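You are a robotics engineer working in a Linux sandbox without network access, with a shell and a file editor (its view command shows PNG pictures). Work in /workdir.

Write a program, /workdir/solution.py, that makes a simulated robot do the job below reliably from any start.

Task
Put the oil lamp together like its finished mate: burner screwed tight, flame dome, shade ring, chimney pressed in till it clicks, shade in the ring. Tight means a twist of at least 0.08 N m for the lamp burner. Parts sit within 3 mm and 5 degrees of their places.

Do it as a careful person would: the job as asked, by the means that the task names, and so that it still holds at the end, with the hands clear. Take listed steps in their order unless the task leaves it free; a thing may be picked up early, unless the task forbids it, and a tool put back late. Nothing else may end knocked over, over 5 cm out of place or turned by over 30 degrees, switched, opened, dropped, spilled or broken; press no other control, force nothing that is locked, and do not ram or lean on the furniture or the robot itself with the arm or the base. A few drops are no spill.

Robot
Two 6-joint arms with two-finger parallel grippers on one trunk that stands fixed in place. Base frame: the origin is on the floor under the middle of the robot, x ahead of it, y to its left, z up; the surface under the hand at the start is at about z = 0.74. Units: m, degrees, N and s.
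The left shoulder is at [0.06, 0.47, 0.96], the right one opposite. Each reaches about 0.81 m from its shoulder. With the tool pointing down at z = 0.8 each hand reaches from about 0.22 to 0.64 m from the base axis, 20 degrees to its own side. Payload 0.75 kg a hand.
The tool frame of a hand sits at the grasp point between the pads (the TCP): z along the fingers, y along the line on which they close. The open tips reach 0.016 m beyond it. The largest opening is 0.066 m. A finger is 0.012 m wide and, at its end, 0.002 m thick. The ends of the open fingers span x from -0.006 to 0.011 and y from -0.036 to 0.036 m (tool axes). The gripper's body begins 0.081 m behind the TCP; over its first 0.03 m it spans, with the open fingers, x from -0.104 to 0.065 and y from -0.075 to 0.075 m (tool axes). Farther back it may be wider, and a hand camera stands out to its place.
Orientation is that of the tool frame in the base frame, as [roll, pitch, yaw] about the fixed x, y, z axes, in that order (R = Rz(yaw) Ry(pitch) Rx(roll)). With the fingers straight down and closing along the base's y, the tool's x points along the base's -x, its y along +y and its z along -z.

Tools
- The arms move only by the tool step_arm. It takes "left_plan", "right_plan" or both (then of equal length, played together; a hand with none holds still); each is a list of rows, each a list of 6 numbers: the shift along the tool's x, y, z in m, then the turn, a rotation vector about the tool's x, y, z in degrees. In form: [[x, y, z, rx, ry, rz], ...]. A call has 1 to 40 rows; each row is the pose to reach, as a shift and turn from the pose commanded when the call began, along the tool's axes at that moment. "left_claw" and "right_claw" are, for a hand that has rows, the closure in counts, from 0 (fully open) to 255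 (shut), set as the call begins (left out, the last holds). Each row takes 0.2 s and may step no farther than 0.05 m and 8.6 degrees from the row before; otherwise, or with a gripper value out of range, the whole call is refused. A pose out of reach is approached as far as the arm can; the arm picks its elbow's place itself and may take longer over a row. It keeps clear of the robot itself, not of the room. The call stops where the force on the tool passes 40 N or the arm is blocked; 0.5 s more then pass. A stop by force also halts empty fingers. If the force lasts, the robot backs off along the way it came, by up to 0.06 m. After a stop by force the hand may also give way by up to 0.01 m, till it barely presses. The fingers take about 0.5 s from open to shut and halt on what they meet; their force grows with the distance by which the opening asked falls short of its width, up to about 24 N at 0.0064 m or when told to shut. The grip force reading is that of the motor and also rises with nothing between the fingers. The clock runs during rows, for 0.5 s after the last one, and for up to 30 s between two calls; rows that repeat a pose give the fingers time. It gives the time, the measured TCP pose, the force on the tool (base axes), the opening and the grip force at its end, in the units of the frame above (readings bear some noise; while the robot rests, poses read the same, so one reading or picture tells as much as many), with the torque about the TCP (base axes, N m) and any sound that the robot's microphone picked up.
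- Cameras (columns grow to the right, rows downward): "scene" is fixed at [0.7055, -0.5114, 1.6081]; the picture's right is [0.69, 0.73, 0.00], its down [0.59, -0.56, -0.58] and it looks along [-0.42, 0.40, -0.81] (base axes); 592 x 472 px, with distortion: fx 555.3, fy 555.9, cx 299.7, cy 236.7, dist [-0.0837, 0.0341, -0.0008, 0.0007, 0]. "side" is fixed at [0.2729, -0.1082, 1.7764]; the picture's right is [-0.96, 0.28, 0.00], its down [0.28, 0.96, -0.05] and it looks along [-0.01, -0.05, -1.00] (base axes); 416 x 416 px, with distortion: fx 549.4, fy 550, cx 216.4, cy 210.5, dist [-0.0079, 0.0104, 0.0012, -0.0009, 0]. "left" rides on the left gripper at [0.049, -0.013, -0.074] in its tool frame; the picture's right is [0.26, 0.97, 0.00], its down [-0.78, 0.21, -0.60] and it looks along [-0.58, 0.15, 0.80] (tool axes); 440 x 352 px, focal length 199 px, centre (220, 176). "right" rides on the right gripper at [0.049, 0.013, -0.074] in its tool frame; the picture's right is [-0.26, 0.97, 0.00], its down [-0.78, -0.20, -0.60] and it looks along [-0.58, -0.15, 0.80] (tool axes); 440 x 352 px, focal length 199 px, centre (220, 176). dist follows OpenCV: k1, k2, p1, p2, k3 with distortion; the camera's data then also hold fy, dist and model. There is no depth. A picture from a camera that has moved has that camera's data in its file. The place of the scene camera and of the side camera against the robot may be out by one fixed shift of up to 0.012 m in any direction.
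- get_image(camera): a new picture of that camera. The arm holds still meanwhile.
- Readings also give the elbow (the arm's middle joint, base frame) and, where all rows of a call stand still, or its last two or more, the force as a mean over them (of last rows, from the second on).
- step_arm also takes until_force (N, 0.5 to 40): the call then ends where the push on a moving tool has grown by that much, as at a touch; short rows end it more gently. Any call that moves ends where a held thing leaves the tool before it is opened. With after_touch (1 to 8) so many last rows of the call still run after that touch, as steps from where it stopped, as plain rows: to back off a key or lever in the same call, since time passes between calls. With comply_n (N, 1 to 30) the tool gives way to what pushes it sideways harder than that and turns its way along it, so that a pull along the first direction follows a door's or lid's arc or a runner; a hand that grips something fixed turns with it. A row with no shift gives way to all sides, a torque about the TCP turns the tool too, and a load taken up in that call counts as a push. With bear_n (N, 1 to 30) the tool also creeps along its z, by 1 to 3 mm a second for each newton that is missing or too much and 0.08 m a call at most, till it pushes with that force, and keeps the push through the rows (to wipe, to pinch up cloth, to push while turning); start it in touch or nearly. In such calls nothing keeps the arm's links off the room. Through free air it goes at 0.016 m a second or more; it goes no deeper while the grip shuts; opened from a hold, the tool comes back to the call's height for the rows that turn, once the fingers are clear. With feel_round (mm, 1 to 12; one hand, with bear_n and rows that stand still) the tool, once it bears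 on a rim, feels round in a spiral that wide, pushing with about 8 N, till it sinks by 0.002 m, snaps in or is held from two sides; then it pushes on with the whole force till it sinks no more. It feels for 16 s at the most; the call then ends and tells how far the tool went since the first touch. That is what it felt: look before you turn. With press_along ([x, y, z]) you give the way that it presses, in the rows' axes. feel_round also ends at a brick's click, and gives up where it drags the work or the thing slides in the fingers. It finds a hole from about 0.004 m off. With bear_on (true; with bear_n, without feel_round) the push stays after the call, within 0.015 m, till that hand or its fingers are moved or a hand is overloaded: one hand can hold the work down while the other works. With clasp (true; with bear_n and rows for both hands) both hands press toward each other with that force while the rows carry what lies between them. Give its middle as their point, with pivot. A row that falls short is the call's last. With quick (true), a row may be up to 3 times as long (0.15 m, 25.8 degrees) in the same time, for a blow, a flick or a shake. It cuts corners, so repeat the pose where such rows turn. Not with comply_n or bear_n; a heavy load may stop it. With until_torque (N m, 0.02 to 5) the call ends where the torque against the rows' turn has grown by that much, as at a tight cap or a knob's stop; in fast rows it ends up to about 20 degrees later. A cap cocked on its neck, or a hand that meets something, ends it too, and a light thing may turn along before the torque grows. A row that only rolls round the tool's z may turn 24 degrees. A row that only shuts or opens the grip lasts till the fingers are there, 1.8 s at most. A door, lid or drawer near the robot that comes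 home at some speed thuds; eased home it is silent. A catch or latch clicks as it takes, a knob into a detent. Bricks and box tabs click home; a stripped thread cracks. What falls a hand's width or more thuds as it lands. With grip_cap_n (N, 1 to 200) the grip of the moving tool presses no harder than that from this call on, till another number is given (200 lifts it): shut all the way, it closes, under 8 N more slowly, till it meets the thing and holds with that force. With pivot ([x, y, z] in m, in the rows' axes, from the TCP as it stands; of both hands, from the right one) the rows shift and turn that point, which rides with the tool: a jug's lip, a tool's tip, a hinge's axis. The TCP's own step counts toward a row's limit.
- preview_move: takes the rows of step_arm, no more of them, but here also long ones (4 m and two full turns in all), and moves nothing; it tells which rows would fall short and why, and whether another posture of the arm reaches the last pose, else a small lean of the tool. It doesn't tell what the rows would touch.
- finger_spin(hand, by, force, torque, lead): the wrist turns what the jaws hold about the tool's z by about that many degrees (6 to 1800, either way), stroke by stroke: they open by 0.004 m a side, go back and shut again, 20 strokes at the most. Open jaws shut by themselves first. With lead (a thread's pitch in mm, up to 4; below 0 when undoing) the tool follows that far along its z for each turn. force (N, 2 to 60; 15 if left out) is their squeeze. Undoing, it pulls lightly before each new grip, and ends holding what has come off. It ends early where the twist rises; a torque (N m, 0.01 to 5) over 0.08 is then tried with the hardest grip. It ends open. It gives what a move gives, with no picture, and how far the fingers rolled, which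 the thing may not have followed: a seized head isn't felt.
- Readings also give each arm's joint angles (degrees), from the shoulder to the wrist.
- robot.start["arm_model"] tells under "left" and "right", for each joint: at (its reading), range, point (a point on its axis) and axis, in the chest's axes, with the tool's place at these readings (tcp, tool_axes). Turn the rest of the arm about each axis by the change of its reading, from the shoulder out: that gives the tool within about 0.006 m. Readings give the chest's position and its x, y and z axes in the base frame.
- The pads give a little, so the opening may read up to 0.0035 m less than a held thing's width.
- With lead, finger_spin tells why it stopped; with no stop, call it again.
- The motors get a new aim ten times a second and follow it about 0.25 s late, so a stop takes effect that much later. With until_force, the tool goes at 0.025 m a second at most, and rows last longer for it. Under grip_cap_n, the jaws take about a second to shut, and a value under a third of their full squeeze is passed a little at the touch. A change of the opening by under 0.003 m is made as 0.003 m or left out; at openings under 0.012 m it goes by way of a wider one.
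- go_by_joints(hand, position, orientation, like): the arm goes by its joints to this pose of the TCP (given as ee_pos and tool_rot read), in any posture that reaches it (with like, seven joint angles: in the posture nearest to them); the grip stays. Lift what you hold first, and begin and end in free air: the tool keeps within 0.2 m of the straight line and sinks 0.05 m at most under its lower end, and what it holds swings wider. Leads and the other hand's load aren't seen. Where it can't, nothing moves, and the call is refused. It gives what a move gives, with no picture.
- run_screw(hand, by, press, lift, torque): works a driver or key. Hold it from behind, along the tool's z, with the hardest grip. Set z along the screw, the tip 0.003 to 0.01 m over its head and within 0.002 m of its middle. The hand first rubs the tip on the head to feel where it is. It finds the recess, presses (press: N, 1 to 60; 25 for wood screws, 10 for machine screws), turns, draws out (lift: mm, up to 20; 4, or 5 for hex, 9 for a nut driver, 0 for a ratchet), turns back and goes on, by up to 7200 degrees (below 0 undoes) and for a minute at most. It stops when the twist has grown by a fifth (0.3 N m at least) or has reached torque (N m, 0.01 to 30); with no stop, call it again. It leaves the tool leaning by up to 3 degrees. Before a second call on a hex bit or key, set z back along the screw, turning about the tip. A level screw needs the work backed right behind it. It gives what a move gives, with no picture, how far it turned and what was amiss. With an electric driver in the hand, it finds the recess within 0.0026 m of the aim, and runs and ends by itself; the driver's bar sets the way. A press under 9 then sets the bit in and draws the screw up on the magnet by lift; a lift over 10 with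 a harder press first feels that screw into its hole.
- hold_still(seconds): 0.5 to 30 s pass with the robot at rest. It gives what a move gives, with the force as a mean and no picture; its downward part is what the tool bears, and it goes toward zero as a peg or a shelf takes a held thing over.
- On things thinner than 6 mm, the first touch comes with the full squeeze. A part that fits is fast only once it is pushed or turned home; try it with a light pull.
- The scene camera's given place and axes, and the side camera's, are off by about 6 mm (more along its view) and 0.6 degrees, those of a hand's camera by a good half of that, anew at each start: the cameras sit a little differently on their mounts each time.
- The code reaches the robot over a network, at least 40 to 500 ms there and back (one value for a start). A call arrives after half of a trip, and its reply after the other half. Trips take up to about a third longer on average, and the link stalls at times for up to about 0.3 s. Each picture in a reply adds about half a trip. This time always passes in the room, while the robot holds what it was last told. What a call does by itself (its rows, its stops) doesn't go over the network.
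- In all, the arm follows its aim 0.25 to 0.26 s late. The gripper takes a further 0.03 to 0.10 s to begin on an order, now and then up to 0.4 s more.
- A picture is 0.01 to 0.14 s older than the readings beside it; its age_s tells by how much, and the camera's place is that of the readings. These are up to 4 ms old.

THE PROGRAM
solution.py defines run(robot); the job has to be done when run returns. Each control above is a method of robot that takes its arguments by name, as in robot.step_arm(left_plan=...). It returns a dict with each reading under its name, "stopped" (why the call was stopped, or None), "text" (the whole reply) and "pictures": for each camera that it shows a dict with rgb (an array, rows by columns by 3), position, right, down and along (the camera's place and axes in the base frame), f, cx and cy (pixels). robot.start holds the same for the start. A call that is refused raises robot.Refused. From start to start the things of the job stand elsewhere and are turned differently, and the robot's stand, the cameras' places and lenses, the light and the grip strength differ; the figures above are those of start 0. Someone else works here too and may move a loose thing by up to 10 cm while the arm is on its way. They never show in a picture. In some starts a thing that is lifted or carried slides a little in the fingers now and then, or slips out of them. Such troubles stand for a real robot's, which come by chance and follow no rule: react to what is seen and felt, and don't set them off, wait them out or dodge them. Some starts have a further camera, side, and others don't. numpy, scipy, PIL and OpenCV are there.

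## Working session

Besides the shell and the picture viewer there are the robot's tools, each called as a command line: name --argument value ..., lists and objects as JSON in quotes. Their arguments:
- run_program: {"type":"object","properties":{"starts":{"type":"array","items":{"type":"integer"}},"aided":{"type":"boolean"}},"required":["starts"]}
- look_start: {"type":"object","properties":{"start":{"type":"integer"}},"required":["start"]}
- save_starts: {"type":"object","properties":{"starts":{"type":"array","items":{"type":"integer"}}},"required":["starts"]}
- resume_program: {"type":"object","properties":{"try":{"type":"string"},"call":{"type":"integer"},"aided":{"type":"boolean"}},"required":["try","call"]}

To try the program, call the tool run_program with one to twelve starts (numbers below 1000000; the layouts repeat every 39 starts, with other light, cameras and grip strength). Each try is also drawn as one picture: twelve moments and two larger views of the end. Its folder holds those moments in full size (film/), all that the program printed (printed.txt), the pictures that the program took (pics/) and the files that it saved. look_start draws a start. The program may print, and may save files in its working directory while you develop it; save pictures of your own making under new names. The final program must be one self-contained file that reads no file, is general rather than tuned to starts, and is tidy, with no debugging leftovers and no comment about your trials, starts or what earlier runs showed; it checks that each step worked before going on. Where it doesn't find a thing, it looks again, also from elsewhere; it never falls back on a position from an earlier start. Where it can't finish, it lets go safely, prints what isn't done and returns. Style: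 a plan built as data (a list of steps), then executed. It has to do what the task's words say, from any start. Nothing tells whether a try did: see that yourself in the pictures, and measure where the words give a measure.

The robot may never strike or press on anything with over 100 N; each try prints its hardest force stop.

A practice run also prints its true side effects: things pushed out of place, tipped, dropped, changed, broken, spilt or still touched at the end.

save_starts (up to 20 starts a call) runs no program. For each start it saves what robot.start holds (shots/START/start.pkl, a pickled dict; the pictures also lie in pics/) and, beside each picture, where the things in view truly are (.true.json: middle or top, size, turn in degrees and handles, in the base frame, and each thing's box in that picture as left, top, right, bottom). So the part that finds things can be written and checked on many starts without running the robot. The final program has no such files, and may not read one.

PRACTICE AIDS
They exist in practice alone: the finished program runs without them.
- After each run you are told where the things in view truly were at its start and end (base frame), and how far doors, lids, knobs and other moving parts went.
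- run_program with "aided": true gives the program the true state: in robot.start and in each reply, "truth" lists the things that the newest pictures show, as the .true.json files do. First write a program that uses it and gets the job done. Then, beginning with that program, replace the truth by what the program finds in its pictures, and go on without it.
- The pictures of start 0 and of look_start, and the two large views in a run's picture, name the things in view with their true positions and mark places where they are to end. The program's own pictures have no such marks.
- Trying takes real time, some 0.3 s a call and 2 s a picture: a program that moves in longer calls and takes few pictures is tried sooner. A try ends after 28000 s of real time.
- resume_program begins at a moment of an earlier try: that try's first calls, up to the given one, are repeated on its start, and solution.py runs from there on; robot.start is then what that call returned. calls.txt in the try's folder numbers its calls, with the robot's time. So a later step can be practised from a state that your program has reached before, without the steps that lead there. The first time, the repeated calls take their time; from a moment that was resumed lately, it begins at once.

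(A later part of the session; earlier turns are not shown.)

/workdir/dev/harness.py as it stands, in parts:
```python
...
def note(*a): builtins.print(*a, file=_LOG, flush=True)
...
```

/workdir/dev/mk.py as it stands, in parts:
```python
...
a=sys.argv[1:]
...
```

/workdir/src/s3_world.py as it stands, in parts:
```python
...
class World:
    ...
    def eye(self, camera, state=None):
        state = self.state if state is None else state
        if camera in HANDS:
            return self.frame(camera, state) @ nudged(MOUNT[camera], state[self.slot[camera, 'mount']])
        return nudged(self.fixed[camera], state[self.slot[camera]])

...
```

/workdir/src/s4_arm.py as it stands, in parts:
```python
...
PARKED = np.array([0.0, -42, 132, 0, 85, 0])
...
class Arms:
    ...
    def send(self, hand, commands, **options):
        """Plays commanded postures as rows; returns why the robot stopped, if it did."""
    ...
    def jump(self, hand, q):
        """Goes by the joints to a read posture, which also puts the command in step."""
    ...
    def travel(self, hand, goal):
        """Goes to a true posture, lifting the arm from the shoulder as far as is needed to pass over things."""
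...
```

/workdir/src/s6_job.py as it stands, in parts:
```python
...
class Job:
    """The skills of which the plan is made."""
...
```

```bash
cd /workdir; cat src/s6_job.py
```

```text
# ---------------------------------------------------------------- the job

LOOKOUTS = [PARKED + [turn, out, -out, 0, 0, 0] for turn, out in ((60, 10), (45, 35), (10, 30))]
PUSH = 0.005
SCREW_PUSH, TIGHT, WRIST_FRICTION = 19, 0.1, 0.07
OVER_WHEEL = 0.013


class Job:
    """The skills of which the plan is made."""

    def __init__(self, robot):
        self.arms = Arms(robot)
        self.world = self.arms.world
        self.planner = Planner(self.world)
        self.views, self.done = [], set()

    # Looking.

    def look(self, *cameras):
        """Takes new pictures; returns the things seen in them, and those that weren't where they should be."""
        world, seen, missed, self.views = self.world, set(), set(), []
        for name, body in world.bodies.items():
            world.loosen(name, spread(0.3, 0.5) if body.parent in HANDS else 0 if body.parent else NUDGE / 900)
        for camera in cameras:
            self.views.append(self.arms.picture(camera))
            for name, found in world.observe(self.views[-1]).items():
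                if found is not None:
                    (seen if found else missed).add(name)
        seen |= {world.bodies[name].parent for name in seen}
        return seen, missed - seen

    def watch(self, hand):
        """Looks from a hand, and seeks anew whatever has been moved; returns the things seen."""
        self.feel(hand)
        world, (seen, missed) = self.world, self.look(hand)
        views = self.views
        strays = {name for name in missed if world.bodies[name].parent is None} - {'mate'}
        if strays:
            strays -= self.look(*self.arms.cameras)[0]
            self.views = views + self.views
        for name in strays:
            world.lost.add(name)
            if world.search(name, self.views) and world.track(views[0], name):
                seen.add(name)
            world.lost.discard(name)
        return seen

    def see(self, hand, name):
        if name not in self.watch(hand):
            if self.world.bodies[name].parent is None:
                self.world.lost.add(name)
            raise Trouble(f'the {name} is not where it was')

    def feel(self, hand):
        """Makes sure that the fingers still have their part."""
        name = self.arms.held(hand)
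        if name and not HOLDS[name].gaps[0] < self.world.gap[hand] < HOLDS[name].gaps[1]:
            self.world.lay(name, self.world.frame(name), ON_TABLE)
            self.world.lost.add(name)
            raise Trouble(f'the {name} is not between the fingers')

    def find(self, *names):
        """Seeks what is missing of these: with the fixed cameras, with the arms out of their way, from the hands."""
        arms, world = self.arms, self.world

        def missing():
            return [name for name in ('mate', 'shade', 'font', *PARTS[:-1]) if name not in world.known()]

        free = [hand for hand in HANDS if not arms.held(hand)]
        stands = [(None, None)] + [(hand, q) for hand in free[::-1] for q in LOOKOUTS]
        for hand, q in stands:
            if not set(names) & set(missing()):
                break
            for other in free:
                arms.park(other) if other != hand else arms.travel(hand, q)
            self.look(*arms.cameras, *([hand] if hand else []))
            for name in missing():
                world.search(name, self.views)
        return not set(names) & set(missing())

    def need(self, *names):
        if not self.find(*names):
            raise Trouble(f"could not find the {' or the '.join(set(names) - set(self.world.known()))}")

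    # Taking and leaving.

    def approach(self, hand, posture):
        for other in HANDS:
            if other != hand:
                self.arms.park(other)
        self.arms.travel(hand, posture)

    def close_in(self, hand, name, grasp, rise, within, height):
        """Brings the open fingers to so far above a grasp, looking after each move."""
        world = self.world
        for _ in range(3):
            before = world.middle(name)
            self.arms.settle(hand, shifted(world.frame(name) @ grasp, Z * rise), FINGERTIP, within, height)
            self.see(hand, name)
            if norm(world.middle(name) - before) > 0.012:
                raise Trouble(f'the {name} has been moved')
            off = carry(world.frame(name) @ grasp, FINGERTIP) + Z * rise - carry(world.frame(hand), FINGERTIP)
            if norm(off[:2]) < within + 0.0005 and abs(off[2]) < height + 0.0005:
                break

    def close(self, hand, name):
        """Shuts the fingers on a part, which centres it between them."""
        world = self.world
        self.arms.grip(hand, 0)
        held = world.within(name, hand)
        nearest = carry(held, Z * carry(inverse(held), FINGERTIP)[2])
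        world.put(name, hand, shifted(held, -Y * nearest[1]), spread([1.5, 0.5, 1.5], [1.5, 3, 1.5]))
        self.feel(hand)

    def pick(self, name, way):
        """Takes a part up; False if a first look calls for another way."""
        arms, world, hand = self.arms, self.world, way.hand
        arms.grip(hand, HOLDS[name].opening)
        self.approach(hand, way.posture)
        self.see(hand, name)
        if name in RODS and name not in world.turn_known and world.tilt(name) < 20:
            world.find_turn(self.views[0], name)
            return False
        twist = change(way.frame, world.frame(name))
        if norm(twist[:3]) > 0.015 or norm(twist[3:]) > 0.15:
            return False
        top = carry(world.frame(name), SHAPES[name].points())[:, 2].max()
        above = top - carry(world.frame(name) @ way.grasp, FINGERTIP)[2] + 0.008
        self.close_in(hand, name, way.grasp, min(above, 0.045), 0.0015, 0.003)
        self.close_in(hand, name, way.grasp, 0, 0.001, 0.0012)
        on_table = world.bodies[name].parent is None
        self.close(hand, name)
        self.watch(hand)
        self.lift(hand, 0.04 if on_table else None)
        self.watch(hand)
        return True

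    def bring(self, hand, name, frame):
        """Moves a held part straight to a frame, or against what is in its way."""
        tool = frame @ inverse(self.world.within(name, hand))
        return self.arms.follow(hand, self.arms.line(hand, tool, step=0.006))

    def leave(self, hand, name, parent, rise=None):
        """Opens the fingers, leaving their part on the table or on the lamp, and lifts them."""
        world = self.world
        if parent:
            world.loosen(parent, NUDGE / 2)
            world.put(name, parent, world.within(name, parent), spread(1, 1.5))
        else:
            world.lay(name, world.frame(name), NUDGE / 2)
        self.arms.grip(hand, HOLDS[name].opening)
        self.lift(hand, rise)

    def lift(self, hand, rise=None):
        """Lifts a hand straight up: by so much, or till it and its load are above the things next to them."""
        arms, world, tool = self.arms, self.world, self.world.frame(hand)
        if rise is None:
            low = carry(tool, np.vstack([FINGERTIP, *arms.load(hand)]))[:, 2].min()
            tops = [carry(world.frame(name), world.bodies[name].shape.points())[:, 2].max() for name in world.known()
                    if name != arms.held(hand) and norm((world.middle(name) - tool[:3, 3])[:2]) < 0.06]
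            rise = max(max(tops, default=TABLE) + 0.012 - low, 0.025)
        for share in (1, 0.75, 0.5, 0.25):
            goal = shifted(tool, Z * rise * share)
            q = posture_near(hand, goal, world.posture(hand))
            if q is not None and leeway(q) > -5:
                stop = arms.follow(hand, arms.line(hand, goal))
                if stop:
                    raise Trouble(f'the {hand} arm was stopped: {stop}')
                break

    def set_down(self, hand, name, shun=None):
        """Sets a held part down on a free place."""
        world, planner = self.world, self.planner
        way = planner.onto_table(hand, name, world.within(hand, name), planner.places(hand, name, shun))
        if way.cost == np.inf:
            raise Trouble(f'there is no place for the {name}')
        self.approach(hand, way.posture)
        self.watch(hand)
        if clearance(carry(way.frame, SHAPES[name].points()), world.obstacles(name), 0) < 0.01:
            raise Trouble(f'the place for the {name} has been taken')
        self.arms.slide(hand, shifted(way.frame, Z * 0.012) @ inverse(world.within(name, hand)))
        self.watch(hand)
        self.bring(hand, name, shifted(way.frame, -Z * 0.003))
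        self.feel(hand)
        self.leave(hand, name, None)
        self.see(hand, name)

    def move(self, name, shun=None):
        """Carries a part to a handier place."""
        for _ in range(4):
            way = self.planner.relay(name, shun)
            if way.cost == np.inf:
                break
            if self.pick(name, way):
                return self.set_down(way.hand, name, shun)
        raise Trouble(f'there is no way to move the {name}')

    def fetch(self, name):
        """Gets a part into a hand that can put it on the lamp, by way of other places if need be."""
        world, planner = self.world, self.planner
        for _ in range(9):
            self.need('font', name)
            hand = world.bodies[name].parent
            if hand in HANDS:
                way = planner.onto_lamp(hand, name, world.within(hand, name), world.frame('font'))
                if way.cost < np.inf and angle(-way.grasp[:3, 2], Z) < max(HOLDS[name].leans) + 12:
                    return way
                self.set_down(hand, name)
                continue
            way, straight = planner.route(name)
            if way.cost == np.inf:
                blocker = planner.blocker(name)
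                if not blocker:
                    break
                self.move(blocker, world.middle(blocker))
            elif self.pick(name, way) and not straight:
                self.set_down(way.hand, name)
        raise Trouble(f'there is no way to take the {name}')

    # At the lamp.

    def aim(self, name, rise, aside=(0, 0)):
        """A held part's frame when it is upright so far above its seat."""
        part, seat = self.world.frame(name), self.world.frame('font') @ pose([*aside, SEAT[name] + rise])
        return pose(seat[:3, 3], cv2.Rodrigues(np.cross(part[:3, 2], seat[:3, 2]))[0] @ part[:3, :3])

    def misfit(self, name):
        """How far a part is off the lamp's axis, above its seat, and askew."""
        frame = self.world.within(name, 'font')
        return norm(frame[:2, 3]), frame[2, 3] - SEAT[name], angle(frame[:3, 2], Z)

    def align(self, hand, name, rise):
        world = self.world
        for _ in range(4):
            before, held = world.middle('font'), world.within(name, hand)
            self.arms.settle(hand, self.aim(name, rise) @ inverse(held), held[:3, 3])
            if 'font' not in self.watch(hand) and 'font' not in self.look(*self.arms.cameras)[0]:
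                world.lost.add('font')
            if 'font' in world.lost or norm(world.middle('font') - before) > 0.012:
                raise Trouble('the font has been moved')
            if self.misfit(name)[0] < 0.001 and self.misfit(name)[2] < 2:
                break

    def offer(self, name):
        """Fetches a part and lines it up just above its seat; returns the hand."""
        way = self.fetch(name)
        self.approach(way.hand, way.posture)
        before = self.world.middle('font')
        self.watch(way.hand)
        if norm(self.world.middle('font') - before) > 0.025:
            raise Trouble('the font has been moved')
        for rise in HOLDS[name].rises:
            self.align(way.hand, name, rise)
        return way.hand

    def sink(self, hand, name, depth):
        """Lowers a held part with a light push, feeling round if it stays more than so far above its seat."""
        self.bring(hand, name, self.aim(name, depth - PUSH))
        for radius in (0.001, 0.002, 0.003):
            if self.misfit(name)[1] < depth + 0.002:
                return
            back = inverse(self.world.within(name, hand))
            rise = self.misfit(name)[1] - PUSH
            ring = [self.aim(name, rise, spin(Z, turn)[:2, 0] * radius) @ back for turn in range(0, 361, 45)]
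            self.arms.follow(hand, self.arms.line(hand, *ring))
            self.bring(hand, name, self.aim(name, max(depth, self.misfit(name)[1] - 0.004) - PUSH))
        if self.misfit(name)[1] > depth + 0.003:
            raise Trouble(f'the {name} does not go down onto its seat')

    def check_seat(self, hand, name):
        self.watch(hand)
        aside, rise, askew = self.misfit(name)
        if aside > 0.0025 or abs(rise) > 0.0025 or askew > 4:
            raise Trouble(f'the {name} does not sit right')

    def twist(self, hand, name, degrees, step, **options):
        """Turns a held part clockwise about its own axis, keeping up the push."""
        arms, held = self.arms, self.world.within(name, hand)
        path = [arms.command[hand]]
        start = forward(hand, path[0]) @ held
        for turn in np.linspace(0, degrees, int(degrees / step) + 2)[1:]:
            q = posture_near(hand, start @ pose(axes=spin(Z, -turn)) @ inverse(held), path[-1])
            if q is None:
                raise Trouble('the turn leaves the reach of the arm')
            path.append(q)
        return arms.send(hand, path[1:], **options)

    def regrip(self, hand):
        """Lets go of the burner, winds the wrist back and takes it again."""
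        arms, world = self.arms, self.world
        rise = np.clip(self.misfit('burner')[1], 0, 0.005)
        self.leave(hand, 'burner', 'font', 0.03 - carry(world.within(hand, 'burner'), FINGERTIP)[2])
        world.put('burner', 'font', pose(Z * (SEAT['burner'] + rise)), spread([0.5, 0.5, 1], 1))
        arms.send(hand, np.linspace(arms.command[hand], [*arms.command[hand][:5], -155 * MIRROR[hand]], 16)[1:])
        self.see(hand, 'burner')
        grasp = upright_grasp('burner', 0, heading_of(world.within(hand, 'burner')[:3, 1]) - 90)
        arms.settle(hand, shifted(world.frame('burner') @ grasp, Z * OVER_WHEEL), FINGERTIP, 0.001, 0.0015)
        self.close(hand, 'burner')

    # The steps.

    def survey(self, _):
        for hand in HANDS:
            if not self.arms.in_step[hand]:
                self.arms.picture(hand)
                self.arms.jump(hand, PARKED)
        self.find('mate', 'font', *PARTS)
        self.need('font')

    def place_font(self, name):
        self.need(name)
        if not self.planner.workable(self.world.frame(name)) or self.planner.crowded():
            self.move(name)

    def screw_in(self, name):
        arms, hand = self.arms, self.offer(name)
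        self.sink(hand, name, 0.005)
        tight = False
        for _ in range(10):
            arms.bear(hand, SCREW_PUSH)
            if self.twist(hand, name, 135 - MIRROR[hand] * arms.command[hand][5], 7.8, until_torque=TIGHT):
                arms.bear(hand, SCREW_PUSH)
                self.twist(hand, name, 12, 3)
                tight = arms.reply[f'{hand}_ft_torque'][2] > TIGHT + WRIST_FRICTION
            self.feel(hand)
            if tight:
                break
            self.regrip(hand)
        self.leave(hand, name, 'font')
        self.check_seat(hand, name)
        self.world.put(name, 'font', pose(Z * SEAT[name]), ON_SEAT)

    def set_on(self, name):
        hand = self.offer(name)
        self.sink(hand, name, 0)
        self.leave(hand, name, 'font')
        self.check_seat(hand, name)

    def press_in(self, name):
        arms, hand = self.arms, self.offer(name)
        arms.sounds = ''
        self.bring(hand, name, self.aim(name, -0.002))
        for _ in range(8):
            if 'click' in arms.sounds or arms.shove(hand, -Z * 0.004):
                break
        self.bring(hand, name, self.aim(name, -0.002))
        self.leave(hand, name, 'font')
        self.check_seat(hand, name)


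def run(robot):
    pass
```

```bash
cd /workdir; cat dev/harness.py dev/e4.py dev/mk.py dev/short.sh dev/last.sh dev/tt.py dev/rl.py dev/t_plan.py; ls runs
```

```text
# ======== development harness
import pickle, builtins, time as _time, copy as _copy, traceback, base64, zlib
np.set_printoptions(linewidth=220, suppress=True, precision=2)
_LOG = open('log.txt', 'w')
def note(*a): builtins.print(*a, file=_LOG, flush=True)
def print(*a): builtins.print(*a); note('PRINT', *a)
_TRUE={'china lamp font':'font','lamp burner':'burner','flame dome':'dome','shade ring':'ring','lamp shade':'shade','lamp chimney':'chimney','finished oil lamp':'mate'}
def _snap(w):
    d = {k: _copy.deepcopy(v) for k, v in w.__dict__.items() if k not in ('bodies', 'options', 'last_fit')}
    d['bodies'] = {n: (b.parent, b.base.copy()) for n, b in w.bodies.items()}
    return d
def _restore(w, d):
    for n, (p, b) in d['bodies'].items(): w.put(n, p, b, np.eye(6))
    w.__dict__.update({k: v for k, v in d.items() if k != 'bodies'})
class _Proxy:
    def __init__(s, robot):
        s.robot, s.start, s.Refused, s.n, s.looks, s.calls, s.truth = robot, robot.start, robot.Refused, _RESUME_AT, [], [], {}
        s.seen(robot.start)
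    def seen(s, r):
        s.fresh = {_TRUE[t['name']]: t for t in r.get('truth', []) if t['name'] in _TRUE}; s.truth.update(s.fresh)
        if 'burner' in s.fresh:
            t = s.fresh['burner']; t['centre'] = np.array(t['centre']) - spin(Z, t['yaw']) @ [0.005, 0, 0]
    def __getattr__(s, name):
        def f(**k):
            try: r = getattr(s.robot, name)(**k)
            except s.Refused as e: note('REFUSED', name, e); raise
            s.n += 1; s.seen(r)
            s.calls.append((s.n, name, k, {a: b for a, b in r.items() if a != 'pictures'}))
            if name == 'get_image': s.pic = (s.n, k['camera'], {a: b for a, b in r['pictures'][k['camera']].items() if a != 'rgb'})
            elif name != 'preview_move':
                h = k.get('hand') or ('left' if 'left_plan' in k else 'right'); extra = {a: b for a, b in k.items() if a not in ('left_plan', 'right_plan', 'position', 'orientation', 'like', 'hand')}
                note(f"#{s.n} {r['time']:.1f}s {name[:4]} {h[0]} n={len(k.get(h + '_plan', []))}", extra or '', (np.array(r[h + '_ee_pos']) * 1e3).round(1), 'gap', round(r[h + '_finger_gap'] * 1e3, 1), 'F', r[h + '_wrist_force'], r[h + '_ft_torque'], *[l for l in r['text'].split('\n') if not l.startswith(('time', 'left_', 'right_', 'chest', 'right joints', 'left joints'))])
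            return r
        return f
_RESUME_AT, _STATE = 0, None
def _wrap(cls, name, before=None, after=None):
    old = getattr(cls, name)
    def new(self, *a, **k):
        if before: before(self, *a, **k)
        r = old(self, *a, **k)
        if after: after(self, r, *a, **k)
        return r
    setattr(cls, name, new)
def _before_view(w, camera, picture):
    if hasattr(_P, 'pic') and 'pic' in _P.__dict__: _P.looks.append((*_P.pic, _snap(w), dict(_P.fresh)))
def _after_track(w, r, view, name):
    if r is not None:
        f = w.last_fit; _T.append(f"{name[:2] if ' ' not in name else 'ms'}{'' if r else '!'}:{f.quality:.2f}/{f.share:.1f}/{w.surprise if f.quality > 0.5 else -1:.0f}" if f else name[:2] + ':none')
def _after_observe(w, r, view):
    o = []
    for n, t in _P.fresh.items():
        if n in w.bodies and r.get(n) and n != 'mate': o.append(f"{n[:2]}{((w.middle(n) - t['centre']) * 1e3).round(1)}" + (f"t{angle(w.frame(n)[:3, 2], Z):.1f}/{t['tilt']}" if w.bodies[n].parent else ''))
    note(f'#{_P.n} look {view.camera}', *_T, '| err', *o); _T.clear()
def _after_search(w, r, name, views): note('search', name, [v.camera for v in views], r, np.round(sorted([e for e, f in w.options])[::-1][:3], 2), w.middle(name).round(3).tolist() if r else ''); _T.clear()
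def _after_settle(a, r, hand, goal, point, *x, **k): note('  settle', r, (carry(a.world.frame(hand), point) - carry(goal, point)) * 1e3, np.degrees(change(goal, a.world.frame(hand))[3:]), 'q', a.world.posture(hand).round(0))
_T = []
_wrap(World, 'view', _before_view); _wrap(World, 'track', None, _after_track); _wrap(World, 'observe', None, _after_observe); _wrap(World, 'search', None, _after_search)
_wrap(World, 'fit_fingers', None, lambda w, r, v: note('fingers', v.camera, r, w.state[w.slot[v.camera, 'mount']][:3] * 1e3))
_wrap(Arms, 'settle', None, _after_settle)
_wrap(World, 'find_turn', None, lambda w, r, v, n: note('turn', n, w.spoke_score.max().round(2), np.median(w.spoke_score).round(2), round(heading_of(w.frame(n)[:3, 0])), _P.truth.get(n, {}).get('yaw', 0)))
for _n in ('pick', 'set_down', 'move', 'align', 'sink', 'regrip', 'leave', 'find'):
    _wrap(Job, _n, (lambda n: lambda j, *a: note('>>', n, *[(x.hand, round(float(x.cost), 2), round(angle(-x.grasp[:3, 2], Z)), x.posture.round(0).tolist()) if isinstance(x, Way) else x for x in a]) if n != 'find' else None)(_n))
_wrap(Job, 'bring', None, lambda j, r, hand, name, frame: note('  misfit', (j.world.within(name, 'font')[:3, 3] - Z * SEAT.get(name, 0)) * 1e3, round(j.world.tilt(name), 1)) if name != 'font' else None)
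_wrap(Job, 'check_seat', None, lambda j, r, hand, name: note('  seat', name, np.array(j.misfit(name)) * [1e3, 1e3, 1]))
def mark(job, label):
    note('MARK', label, _P.n)
    d = dict(world=_snap(job.world), arms={k: _copy.deepcopy(v) for k, v in job.arms.__dict__.items() if k not in ('robot', 'world', 'reply')}, job={k: _copy.deepcopy(v) for k, v in job.__dict__.items() if k not in ('arms', 'world', 'views', 'view', 'planner')})
    pickle.dump(d, open(f'mark_{_P.n}.pkl', 'wb'))
def resumed(robot):
    d = pickle.loads(zlib.decompress(base64.b64decode(_STATE))); robot.start.setdefault('pictures', {})
    job = Job(robot); _restore(job.world, d['world']); job.arms.__dict__.update(d['arms']); job.__dict__.update(d['job']); return job
_run = run
def run(robot):
    global _P
    _P = _Proxy(robot); t = _time.time()
    try: (globals().get('experiment') or _run)(_P)
    except Exception: note(traceback.format_exc()); builtins.print(traceback.format_exc()[-900:])
    finally:
        pickle.dump((_P.looks, _P.calls), open('looks.pkl', 'wb')); note('real', round(_time.time() - t), 'cpu', round(_time.process_time()))

def truth(job, *names, cam='scene'):
    _P.get_image(camera=cam); note('  truth', *[f"{n} {(np.array(_P.fresh[n]['centre']) * 1e3).round(1)} yaw {_P.fresh[n]['yaw']} tilt {_P.fresh[n]['tilt']} {({k: v for k, v in _P.fresh[n].items() if k not in ('name', 'centre', 'size', 'yaw', 'tilt', 'foot_top_z', 'box')}) or ''};" for n in names if n in _P.fresh])
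def experiment(robot):
    job=resumed(robot) if _STATE else Job(robot)
    for skill,name in [('survey',None),('place_font','font'),('screw_in','burner'),('set_on','dome'),('set_on','ring'),('press_in','chimney'),('set_on','shade')]:
        if (skill,name) in job.done: continue
        note('STEP',skill,name); getattr(job,skill)(name); job.done.add((skill,name)); truth(job,'font',name); mark(job,name)
"""mk.py [final] | [exp.py] [run call]"""
import sys,glob,base64,zlib
s=''.join(open(f).read() for f in sorted(glob.glob('/workdir/src/s*.py')))
a=sys.argv[1:]
if a[:1]!=['final']:
    s+=open('/workdir/dev/harness.py').read()
    if a and a[0].endswith('.py'): s+=open('/workdir/dev/'+a.pop(0)).read()
    if a: s+=f"\n_RESUME_AT={a[1]}\n_STATE={base64.b64encode(zlib.compress(open(f'/workdir/runs/{a[0]}/mark_{a[1]}.pkl','rb').read()))!r}\n"
compile(s,'solution.py','exec'); open('/workdir/solution.py','w').write(s)
#!/bin/bash
# compact log: short.sh [rundir]
d=${1:-$(ls -d /workdir/runs/* | tail -1)}; [ -d "$d" ] || d=$(ls -d /workdir/runs/$1* | head -1)
sed -E "s/  */ /g; s/ step / /; s/\[ /[/g; s/ \]/]/g; s/, 'grip_cap_n': 200//; s/\{'(right|left)_claw': ([0-9]+)\}/claw\2/; s/ [0-9.]+s ([lr]) n=/ \1/; s/(stopped in row [0-9]+[^;]*);.*/\1/; s/, /,/g; s/gap /g/" $d/log.txt | grep -v '^ settle True'
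#!/bin/bash
d=${2:-$(ls -d /workdir/runs/* | tail -1)}
awk '/^  est/{printf " |%s", $0; next} /^  truth/{printf " |%s", $0; next} {printf "\n%s", $0}' $d/log.txt | sed "s/  */ /g; s/step //; s/truth //; s/\[ /[/g; s/, 'grip_cap_n': 200//" | cut -c1-${1:-250}
"""tt.py run from to names: truth along the calls"""
import pickle,sys,glob,numpy as np
l,c=pickle.load(open(glob.glob(f'/workdir/runs/{sys.argv[1]}*')[0]+'/looks.pkl','rb'))
for n,name,k,r in c:
    if int(sys.argv[2])<=n<=int(sys.argv[3]) and name!='get_image':
        print(n,*[f"{w} {(np.array(t['centre'])*1e3).round(1)} y{t['yaw']:.0f} t{t['tilt']};" for w in sys.argv[4:] for t in r.get('truth',[]) if t['name'].endswith(w) and 'finished' not in t['name']])
"""rl.py run call[:name[:half_mm]] ...   replays looks offline and draws them"""
from ld import *
globals().update(load('s1_base.py','s2_vision.py','s3_world.py'))
from viz import *
import glob
np.set_printoptions(linewidth=200,suppress=True,precision=2)
def rundir(r): return glob.glob(f'/workdir/runs/{r}*')[0]
_C={}
def looks(run):
    if run not in _C: _C[run]=pickle.load(open(rundir(run)+'/looks.pkl','rb'))
    return _C[run]
def get(run,n):
    n_,cam,pic,d,truth=[l for l in looks(run)[0] if l[0]==n][0]; w=World()
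    for k,(p,b) in d['bodies'].items(): w.put(k,p,b,np.eye(6))
    import copy; w.__dict__.update({k:copy.deepcopy(v) for k,v in d.items() if k!='bodies'})
    ns=[c[0] for c in looks(run)[1] if c[1]=='get_image']; fs=sorted(glob.glob(rundir(run)+'/pics/*.png'),key=lambda s:int(s.split('/')[-1].split('_')[0])); f=fs[len(fs)-len(ns)+ns.index(n)]; assert cam in f.split('/')[-1]
    pic=dict(pic,rgb=cv2.imread(f)[...,::-1]); return w,w.view(cam,pic),truth
def draw(run,n,name=None,half=None,size=440,observe=True,lines=True,cls=None):
    w,v,truth=get(run,n)
    if observe: res=w.observe(v)
    else: res={}
    L=[(v.outline(b.shape,w.frame(k),w.screens(k),2),(0,0,255) if res.get(k) else (255,0,255)) for k,b in w.bodies.items() if v.depth(w.middle(k))>0.03 and lines]
    flip=v.camera in HANDS; img=None if cls is None else v.colours[cls]*(0.5+0.5*v.free)+0.2*(1-v.free)
    if name is None: im=overlay(v,L,None,size/v.image.shape[1],flip=flip,img=img)
    else:
        m=w.middle(name); u=v.project(m); r=(half/1000 if half else w.bodies[name].shape.size*1.5)*v.scale(m); im=overlay(v,L,np.r_[u-r,u+r],size/2/r,flip=flip,img=img)
    cv2.putText(im,f'{run} #{n}',(3,14),0,0.45,(255,255,0),1); return im
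if __name__=='__main__':
    run=sys.argv[1]; ims=[]; size=440; cols=3
    for a in sys.argv[2:]:
        if a[0]=='s': size=int(a[1:]); continue
        if a[0]=='c': cols=int(a[1:]); continue
        if a[0]=='r': run=a[1:]; continue
        raw=a.endswith('-'); pre=a.endswith('<'); cls=a.split('=')[1] if '=' in a else None; a=a.split('=')[0].rstrip('-<').split(':')
        ims.append(draw(run,int(a[0]),a[1] if len(a)>1 else None,float(a[2]) if len(a)>2 else None,size,not pre,not raw,cls))
    grid(ims,min(cols,len(ims)),'/workdir/out/g.png')
"""plans every layout from the truth"""
from ld import *
globals().update(load('s1_base.py','s2_vision.py','s3_world.py','s4_arm.py','s5_plan.py'))
import tr
np.set_printoptions(linewidth=200,suppress=True,precision=2)
class R: pass
def setup(i):
    r=R(); r.start=tr.load(i); a=Arms(r); w=a.world; T=tr.truth(i)
    for h in HANDS: w.joints[h]=PARKED.copy()
    for n,t in TRUE.items():
        if t not in T: continue
        t=T[t]; c=np.array(t['centre'])
        if n=='chimney': w.put(n,None,resting(SHAPES[n],RESTS[n][0],c,HEAD[i]),ON_TABLE)
        else: w.put(n,None,pose([c[0],c[1],TABLE]),ON_TABLE)
    if 'mate' in w.bodies:
        for part,kind in MATE_PARTS.items(): w.put(part,'mate',pose(Z*SEAT[kind]),spread(.5,.3))
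    return a,w,Planner(w)
import os
if os.path.exists('/workdir/out/head.pkl'): HEAD=pickle.load(open('/workdir/out/head.pkl','rb'))
else:
    import t_start; HEAD={}
    for i in range(39):
        st=tr.load(i); st,w,V=t_start.start(i,[c for c in('scene','side') if c in st['pictures']])
        HEAD[i]=heading_of(w.frame('chimney')[:3,2]) if w.search('chimney',V) else 0.0
    pickle.dump(HEAD,open('/workdir/out/head.pkl','wb'))
def lean(way): return round(angle(-way.grasp[:3,2],Z))
for i in eval(sys.argv[1]):
    t0=time.time(); a,w,p=setup(i); o=[]
    def move(n,way,shun=None):
        if way.cost==np.inf: o.append(f'{n[:2]}:STUCK'); return False
        put=p.onto_table(way.hand,n,way.grasp,p.places(way.hand,n,shun)); w.lay(n,put.frame,ON_TABLE)
        o.append(f'{n[:2]}>{way.hand[0]}{lean(way)}({way.cost:.1f}){w.middle(n)[:2]}'+('L' if w.tilt(n)>20 else '')); return True
    if not p.workable(w.frame('font')) or p.crowded(): move('font',p.relay('font'))
    for n in('burner','dome','ring','chimney','shade'):
        if n not in w.bodies: o.append(n+'?'); continue
        for k in range(4):
            way,straight=p.route(n)
            if way.cost==np.inf:
                b=p.blocker(n)
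                if b is None or not move(b,p.relay(b,w.middle(b)),w.middle(b)): o.append(n+':STUCK'); break
            elif straight: o.append(f'{n[:2]}:{way.hand[0]}{lean(way)}({way.cost:.1f})'); break
            else: move(n,way)
        w.put(n,'font',pose(Z*SEAT[n]),spread(1,1))
    print(i,' '.join(o),f'{time.time()-t0:.0f}s',flush=True)
003_start0
004_start0
005_start0
006_start2
006_start27
007_start7
008_start25
008_start27
009_start0
009_start1018
010_start0
011_start0
012_start0
013_start0
014_start0
015_start0
016_start0
017_start0
```

```bash
cd /workdir; dev/short.sh 017 | cut -c1-230
```

```text
bash: dev/short.sh: Permission denied
```

View /workdir/start0/pics/000_scene.png

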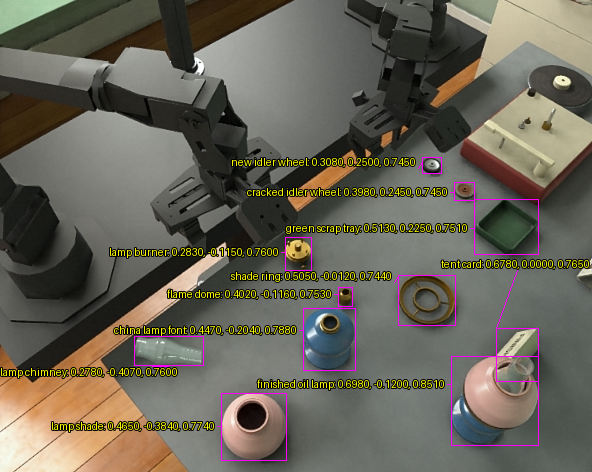

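```bash
cd /workdir; chmod +x dev/*.sh; dev/short.sh 017 | cut -c1-230; cat runs/017_start0/printed.txt | head -30; ls runs/017_start0
```

```text
STEP survey None
fingers left True [-0.78 -1.36 3.04]
#2 3.5s go_b l n=0 [220.7 470.4 1022.4] g66.0 F [4.2,-0.8,3.8] [0.01,0.27,0.03]
fingers right True [0.87 3.03 2.9]
#4 5.5s go_b r n=0 [220.6 -468.9 1022.4] g66.0 F [3.2,0.6,3.8] [0.06,0.25,-0.03]
#5 look scene | err
#6 look side | err
search mate ['scene','side'] True [0.86 -1.31 -1.38] [0.705,-0.125,0.788]
search shade ['scene','side'] True [1.35 1.35 -0.15] [0.473,-0.387,0.775]
search font ['scene','side'] True [1.23 1.2 1.2] [0.452,-0.205,0.788]
search burner ['scene','side'] True [1.25 1.25 0.01] [0.284,-0.115,0.76]
search dome ['scene','side'] True [0.92 0.92 -0.14] [0.408,-0.118,0.754]
search ring ['scene','side'] True [0.93 0.93] [0.51,-0.013,0.744]
search chimney ['scene','side'] True [0.95 0.94 0.38] [0.285,-0.408,0.76]
 truth font [447. -204. 788.] yaw -74.0 tilt 0 ;
MARK None 7
STEP place_font font
 truth font [447. -204. 788.] yaw -74.0 tilt 0 ; font [447. -204. 788.] yaw -74.0 tilt 0 ;
MARK font 8
STEP screw_in burner
>> pick burner ('right',0.44,0,[58.0,25.0,101.0,0.0,54.0,-2.0])
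#9 r3 claw0 [220.2 -469.1 1021.5] g66.0 F [2.6,1.3,2.2] [0.04,0.16,-0.01]
#10 r24 [285.5 -107. 830.3] g66.0 F [-3.3,-5.6,2.5] [0.06,-0.01,0.0]
fingers right True [0.8 3.06 2.96]
#11 look right fo:0.99/0.4/0 bu:0.95/1.0/3 ri:0.94/0.7/1 | err fo[4.6 -2.4 -0.] ri[3.9 -2.6 0.5] bu[4.5 -3.3 0.]
turn burner 0.86 0.0 -25 -24.0
>> pick burner ('right',0.51,0,[58.0,25.0,102.0,-0.0,53.0,-52.0])
#12 r3 claw0 [285.5 -107. 829.8] g66.0 F [-4.0,-5.3,1.4] [0.14,-0.14,0.04]
#13 r8 [279.7 -113. 829.6] g66.0 F [5.2,8.8,-4.8] [0.09,-0.14,0.02]
#14 look right ri:0.90/0.3/1 bu:0.91/1.0/2 do:0.90/1.0/2 | err do[4.7 -2.8 0.5] ri[3.7 -2.9 0.5] bu[4.7 -3.3 0.]
#15 r3 [278.9 -110.9 807.3] g66.0 F [0.7,0.1,4.4] [-0.25,0.04,0.08]
#16 r1 [278.1 -114.5 805.8] g66.0 F [-0.8,-2.2,2.3] [0.25,-0.09,-0.02]
#17 r1 [278.3 -112.4 805.4] g66.0 F [1.1,1.7,2.1] [-0.25,0.06,0.04]
#18 look right bu:0.85/1.0/3 do:0.98/0.5/0 | err do[4.7 -3. 0.5] bu[4.8 -3.6 0.]
#19 r4 [278. -113.3 765.5] g66.0 F [-0.6,-1.5,3.7] [-0.24,0.07,0.06]
#20 r1 [279.1 -112.6 765.4] g66.0 F [0.4,0.9,3.6] [-0.22,0.22,-0.04]
#21 look right bu:0.83/1.0/4 | err bu[4.4 -4. 0.]
#22 r1 [279.2 -112.4 764.6] g66.0 F [-1.0,0.5,4.5] [-0.21,0.18,-0.05]
#23 r1 [279.1 -112.6 764.2] g66.0 F [-0.6,-1.1,4.6] [-0.14,0.14,-0.03]
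#24 look right bu:0.79/1.0/1 | err bu[4.2 -4.1 0.]
#25 r3 claw255 [279. -113.1 763.6] g46.3 F [0.9,3.7,8.8] [-0.27,0.27,-0.06]
#26 look right bu:0.86/0.7/1 | err bu[4.6 -3.8 -0.7]t1.0/1
#27 r4 [279. -113.8 802.9] g46.3 F [0.4,0.6,-6.9] [0.27,-0.12,-0.02]
#28 look right bu:0.89/0.7/0 do:0.98/0.6/0 | err do[4.5 -3.6 0.5] bu[4.6 -3.6 -0.9]t0.9/1
#29 r14 [450.4 -203.9 890.1] g46.3 F [-9.8,-5.5,-0.4] [0.08,-0.21,0.01]
#30 look right fo:0.90/0.7/2 bu:0.82/0.7/0 ma:0.95/0.3/0 ri:0.94/0.3/1 | err fo[3.2 -3.4 0.] ri[3.1 -3.7 0.5] bu[2.6 -1.6 -1.]t0.5/0
>> align right burner 0.011
#31 r3 [449. -206. 864.2] g46.3 F [0.2,0.6,4.4] [-0.2,0.21,0.03]
#32 r1 [443.9 -205.3 861.3] g46.3 F [1.3,1.0,1.1] [-0.06,-0.07,0.02]
#33 r3 [447.9 -204.5 864.3] g46.3 F [1.3,1.8,2.9] [-0.1,0.23,-0.07]
#34 r1 [445.5 -205. 864.1] g46.3 F [-0.2,0.0,1.4] [0.0,-0.08,0.0]
#35 r1 [446.1 -204.6 861.8] g46.3 F [2.7,0.8,0.7] [-0.03,0.2,0.0]
#36 r3 [445.4 -205. 860.4] g46.3 F [4.5,3.8,1.7] [-0.06,0.23,-0.04]
#37 r3 [444.4 -203.3 862.7] g46.3 F [3.0,1.9,2.2] [-0.08,0.25,-0.01]
#38 r1 [447. -203.3 862.6] g46.3 F [1.0,1.2,1.8] [-0.09,0.23,-0.05]
#39 r1 [446.8 -203.6 862.1] g46.3 F [3.5,2.4,1.1] [-0.08,0.27,-0.06]
 settle False [0.19 0.53 -2.5] [-0.47 -0.74 0.41] q [35. 30. 85. -1. 66. -80.]
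#40 look right fo:0.85/0.7/3 bu:0.87/0.7/0 ri:0.96/0.2/1 do:0.94/0.2/1 | err fo[3.1 -3. 0.] do[3.7 -3.6 0.5] ri[3. -3.7 0.5] bu[3.1 -2.1 -1.3]t0.8/1
>> sink right burner 0.005
#41 r3 [447.7 -205.3 856.9] g46.0 F [-4.6,-4.3,8.8] [-0.19,0.23,0.04]
 misfit [2.63 0.67 3.11] 0.4
#42 r3 [448.1 -205.2 856.7] g46.0 F [-2.9,-2.1,19.6] [-0.4,0.45,-0.01]
#43 r28 {'until_torque': 0.1} [448.5 -204.2 854.9] g45.8 F [4.3,4.8,12.5] [-0.24,-0.11,0.0]
>> regrip right
>> leave right burner font 0.02243138450850723
#44 r3 claw0 [448.6 -204.7 855.1] g65.8 F [-3.1,-2.7,-0.8] [0.21,-0.14,0.01]
#45 r3 [450.4 -207.1 877.8] g65.8 F [2.5,1.9,-6.3] [0.07,-0.14,0.0]
#46 r15 [451.2 -206.6 880.3] g65.8 F [1.7,2.2,-4.3] [-0.04,-0.02,0.05]
#47 look right sh:0.85/0.4/1 fo:0.91/0.8/3 bu:0.79/1.0/6 ri:0.80/0.5/1 do:0.96/0.7/0 | err fo[1.8 -2.7 0.] do[2.9 -3.5 0.5] ri[2.2 -3.7 0.5] sh[3.2 -2.6 0.5] bu[2. -2.4 -1.6]t1.1/0
#48 r2 [444.8 -202.9 871.4] g65.8 F [-8.8,-5.6,-0.1] [0.13,-0.19,0.0]
#49 r1 [442.9 -203.4 868.2] g65.8 F [3.4,1.3,2.2] [-0.11,0.23,-0.03]
#50 r1 [444.4 -202.7 866.8] g65.8 F [2.2,1.4,1.6] [-0.05,0.24,-0.02]
#51 r3 claw255 [444.9 -202.4 866.7] g46.0 F [-2.7,-2.4,0.9] [0.11,-0.27,-0.02]
#52 r3 [445.3 -202.2 866.] g46.0 F [-8.6,-6.3,12.0] [-0.27,0.2,-0.03]
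#53 r3 [446.7 -201.3 865.5] g46.0 F [-4.6,-3.3,15.8] [-0.23,0.22,-0.02]
#54 r3 [447.4 -200.9 864.3] g46.3 F [-4.9,-3.3,16.9] [-0.18,0.21,-0.04]
#55 r3 [447.2 -201.3 863.] g46.0 F [-7.2,-6.2,15.8] [-0.15,0.14,-0.04]
#56 r3 [447.7 -201. 862.9] g46.0 F [-3.6,-2.4,18.1] [-0.31,0.16,-0.04]
#57 r38 {'until_torque': 0.1} [448.6 -197.1 857.8] g46.0 F [-0.1,3.0,13.4] [0.14,-0.03,0.02]
>> regrip right
>> leave right burner font 0.011681012754891047
#58 r3 claw0 [448.2 -197.2 858.1] g66.0 F [1.4,0.8,0.9] [-0.06,0.24,0.01]
#59 r2 [450.2 -200.5 870.2] g66.0 F [1.7,1.4,-5.7] [0.1,-0.26,0.03]
#60 r15 [453.7 -200.5 876.3] g66.0 F [-2.3,-1.1,-4.1] [-0.02,-0.07,0.03]
#61 look right sh:0.93/0.3/2 fo:0.89/0.8/5 bu:0.84/1.0/3 ri:0.81/0.6/3 do:1.00/0.5/0 | err fo[1.5 -2.9 0.] do[2.4 -3.5 0.5] ri[1.8 -3.7 0.5] sh[2.5 -2.4 0.5] bu[1.9 -2.8 -1.8]t1.0/0
#62 r2 [443.8 -193. 868.8] g66.0 F [0.9,-0.2,2.6] [0.14,-0.07,0.02]
#63 r1 [443.9 -193.8 866.9] g66.0 F [-3.0,-1.3,1.0] [0.14,-0.05,-0.06]
#64 r3 claw255 [444.4 -193.9 866.8] g39.3 F [0.0,0.5,5.4] [-0.15,-0.17,-0.01]
#65 r3 [444.6 -194. 866.4] g39.3 F [2.6,2.1,15.3] [-0.4,0.22,-0.04]
#66 r3 [444.6 -194. 866.3] g39.3 F [-0.6,0.4,18.3] [-0.54,0.25,-0.04]
#67 r37 {'until_torque': 0.1} [450.3 -195.6 865.5] g39.3 F [2.6,3.2,13.6] [-0.12,-0.26,0.04]
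>> regrip right
>> leave right burner font 0.010080968709088981
#68 r3 claw0 [450.2 -195.6 865.8] g66.0 F [4.7,3.6,1.2] [-0.08,0.26,-0.01]
#69 r2 [452.4 -194.9 878.4] g66.0 F [1.0,3.2,-5.7] [0.15,-0.25,0.05]
#70 r15 [453.3 -195.1 881.1] g66.0 F [3.8,3.2,-2.5] [-0.03,0.1,-0.03]
#71 look right sh:0.91/0.4/1 fo:0.89/0.8/1 ri:0.82/0.6/1 bu:0.76/1.0/3 do:0.88/0.7/0 | err fo[1.3 -2.1 0.] do[2.3 -3.5 0.5] ri[1.8 -3.7 0.5] sh[2.4 -2.5 0.5] bu[2. -2.1 -0.4]t1.1/0
#72 r3 [445.6 -192.1 867.7] g66.0 F [1.2,0.7,4.5] [-0.21,0.12,0.06]
#73 r1 [445.5 -191.8 866.5] g66.0 F [0.6,0.5,3.9] [-0.2,0.16,0.04]
#74 r3 claw255 [445.4 -191.7 866.2] g39.8 F [-1.5,-1.6,4.6] [-0.12,0.03,0.04]
#75 r3 [446.2 -191.4 866.] g39.8 F [-0.9,-1.0,18.1] [-0.24,0.22,0.01]
#76 r38 {'until_torque': 0.1} [450.1 -191.7 864.3] g39.5 F [1.6,2.7,14.9] [-0.25,-0.02,0.08]
>> regrip right
>> leave right burner font 0.009908641772884454
#77 r3 claw0 [450.3 -191.5 864.6] g65.5 F [4.5,2.8,1.0] [-0.09,0.24,-0.01]
#78 r2 [451.7 -190.4 876.1] g65.5 F [1.8,1.9,-6.9] [0.14,-0.25,0.03]
#79 r15 [453.5 -190.3 878.9] g65.5 F [9.2,6.4,-3.3] [0.02,0.04,-0.04]
#80 look right sh:0.92/0.3/1 fo:0.92/0.8/2 ri:0.82/0.6/2 bu:0.76/1.0/3 do:0.95/0.6/1 | err fo[2.2 -2.7 0.] do[2.2 -3.2 0.5] ri[1.8 -3.5 0.5] sh[2.2 -2.5 0.5] bu[2.3 -2.9 -0.3]t1.1/0
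#81 r2 [446.6 -187.2 866.4] g65.5 F [0.0,0.1,3.7] [-0.1,0.25,-0.01]
#82 r3 claw255 [446.6 -187.3 866.2] g39.5 F [-1.7,-1.3,5.7] [-0.04,0.02,-0.02]
#83 r3 [447. -187.4 865.6] g39.5 F [1.7,0.8,14.9] [-0.21,0.23,0.0]
#84 r3 [447.2 -187.3 865.1] g39.5 F [-1.0,-0.9,17.3] [-0.26,0.24,-0.05]
#85 r38 {'until_torque': 0.1} [447.7 -184.8 864.1] g39.5 F [-2.8,-1.4,-2.1] [0.07,-0.27,0.03] stopped in row 6 (right hand): the torque grew by the amount asked
#86 r3 [448. -184.7 864.] g39.5 F [-0.7,-1.2,10.3] [-0.54,0.47,-0.07]
#87 r3 [448.3 -184.6 863.9] g39.5 F [-0.7,-0.3,18.6] [-0.88,0.64,-0.11]
#88 r5 [452.9 -184.5 864.7] g39.5 F [1.8,-0.4,14.1] [-0.49,0.42,0.25]
>> leave right burner font
#89 r3 claw0 [452.4 -184.6 864.8] g66.0 F [-6.3,-4.0,-1.4] [0.09,-0.26,-0.03]
#90 r5 [454.3 -181.4 906.5] g66.0 F [3.1,2.3,-6.3] [0.11,-0.25,0.04]
#91 look right fo:0.91/0.9/2 bu!:0.90/1.0/30 ri:0.88/0.5/1 do:0.79/0.9/0 | err fo[1.8 -2.8 0.] do[2.2 -3.3 0.5] ri[1.8 -3.5 0.5]
Traceback (most recent call last):
 File "solution.py",line 1720,in run
 try: (globals().get('experiment') or _run)(_P)
 ~~~~~~~~~~~~~~~~~~~~~~~~~~~~~~~~~~~~~^^^^
 File "solution.py",line 1731,in experiment
 note('STEP',skill,name); getattr(job,skill)(name); job.done.add((skill,name)); truth(job,'font',name); mark(job,name)
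 ~~~~~~~~~~~~~~~~~~^^^^^^
 File "solution.py",line 1621,in screw_in
 self.check_seat(hand,name)
 ~~~~~~~~~~~~~~~^^^^^^^^^^^^
 File "solution.py",line 1684,in new
 r = old(self,*a,**k)
 File "solution.py",line 1565,in check_seat
 raise Trouble(f'the {name} does not sit right')
<run_path>.Trouble: the burner does not sit right

real 145 cpu 9
Traceback (most recent call last):
  File "solution.py", line 1720, in run
    try: (globals().get('experiment') or _run)(_P)
         ~~~~~~~~~~~~~~~~~~~~~~~~~~~~~~~~~~~~~^^^^
  File "solution.py", line 1731, in experiment
    note('STEP',skill,name); getattr(job,skill)(name); job.done.add((skill,name)); truth(job,'font',name); mark(job,name)
                             ~~~~~~~~~~~~~~~~~~^^^^^^
  File "solution.py", line 1621, in screw_in
    self.check_seat(hand, name)
    ~~~~~~~~~~~~~~~^^^^^^^^^^^^
  File "solution.py", line 1684, in new
    r = old(self, *a, **k)
  File "solution.py", line 1565, in check_seat
    raise Trouble(f'the {name} does not sit right')
<run_path>.Trouble: the burner does not sit right

calls.txt
film
film.png
log.txt
looks.pkl
mark_7.pkl
mark_8.pkl
pics
printed.txt
solution.py
```

```bash
cd /workdir; cat > dev/e5.py <<'EOF'
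def experiment(robot):
    job=Job(robot); a=job.arms; w=job.world; h='right'
    a.jump('left',PARKED); a.jump(h,PARKED)
    q0=np.array([35.,20,90,0,66,-80])
    a.travel(h,q0)
    def rep(tag): note('D',tag,(a.command[h]-q0).round(2),'|',(w.joints[h]-q0).round(2),'|',(w.joints[h]-a.command[h]).round(2))
    rep('start')
    st=np.array([.08,.25,.16,.1,.1,.1])
    for d,n in((1,9),(-1,12),(1,9)):
        for k in range(n):
            a.send(h,[a.command[h]+d*st]); rep(f'step{d}')
    for d in(-1,1,-1,1):
        a.send(h,[a.command[h]+d*st*8]); rep(f'jump{d}')
        a.send(h,[a.command[h]]); rep(f'wait')
    for d in(-1,1,-1,1):
        a.send(h,np.linspace(a.command[h],a.command[h]+d*st*8,5)[1:]); rep(f'slow{d}')
    for j in (0,1,2,4):
      for d in(-1,1):
        a.send(h,[a.command[h]+d*st*8*np.eye(6)[j]]); rep(f'one{j} {d}')
EOF
python3 dev/mk.py e5.py
```

```text
(no output)
```

run_program --starts '[0]'

```text
start 0: the program ran to its end; ended at 60 s after 53 calls; force stops 0; side effects: none; picture: runs/018_start0/film.png
truly, at the start (base frame, m): china lamp font middle [0.447, -0.204, 0.788], turned -74.0 degrees; flame dome middle [0.402, -0.116, 0.753], turned 82.0 degrees; shade ring middle [0.505, -0.012, 0.744], turned -53.0 degrees; lamp shade middle [0.465, -0.384, 0.774], turned -4.0 degrees; lamp burner middle [0.283, -0.115, 0.76], turned -24.0 degrees; lamp chimney middle [0.278, -0.407, 0.76], turned 40.0 degrees; cracked idler wheel middle [0.398, 0.245, 0.745], turned -90.0 degrees; new idler wheel middle [0.308, 0.25, 0.745], turned -90.0 degrees; green scrap tray middle [0.513, 0.225, 0.751], turned -90.0 degrees; finished oil lamp middle [0.698, -0.12, 0.851], turned -120.0 degrees; tent card middle [0.678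, 0.0, 0.765], turned -90.0 degrees
truly, at the end (base frame, m): china lamp font middle [0.447, -0.204, 0.788], turned -74.0 degrees; flame dome middle [0.402, -0.116, 0.753], turned 82.0 degrees; shade ring middle [0.505, -0.012, 0.744], turned -53.0 degrees; lamp shade middle [0.465, -0.384, 0.774], turned -4.0 degrees; lamp burner middle [0.283, -0.115, 0.76], turned -24.0 degrees; lamp chimney middle [0.278, -0.407, 0.76], turned 40.0 degrees; finished oil lamp middle [0.698, -0.12, 0.851], turned -120.0 degrees; portable record player middle [0.428, 0.44, 0.796], turned -90.0 degrees; tent card middle [0.678, 0.0, 0.765], turned -90.0 degrees; turntable platter middle [0.368, 0.668, 0.76], turned -90.0 degrees; new idler wheel middle [0.308, 0.25, 0.745], turned -90.0 degrees; cracked idler wheel middle [0.398, 0.245, 0.745], turned -90.0 degrees
```

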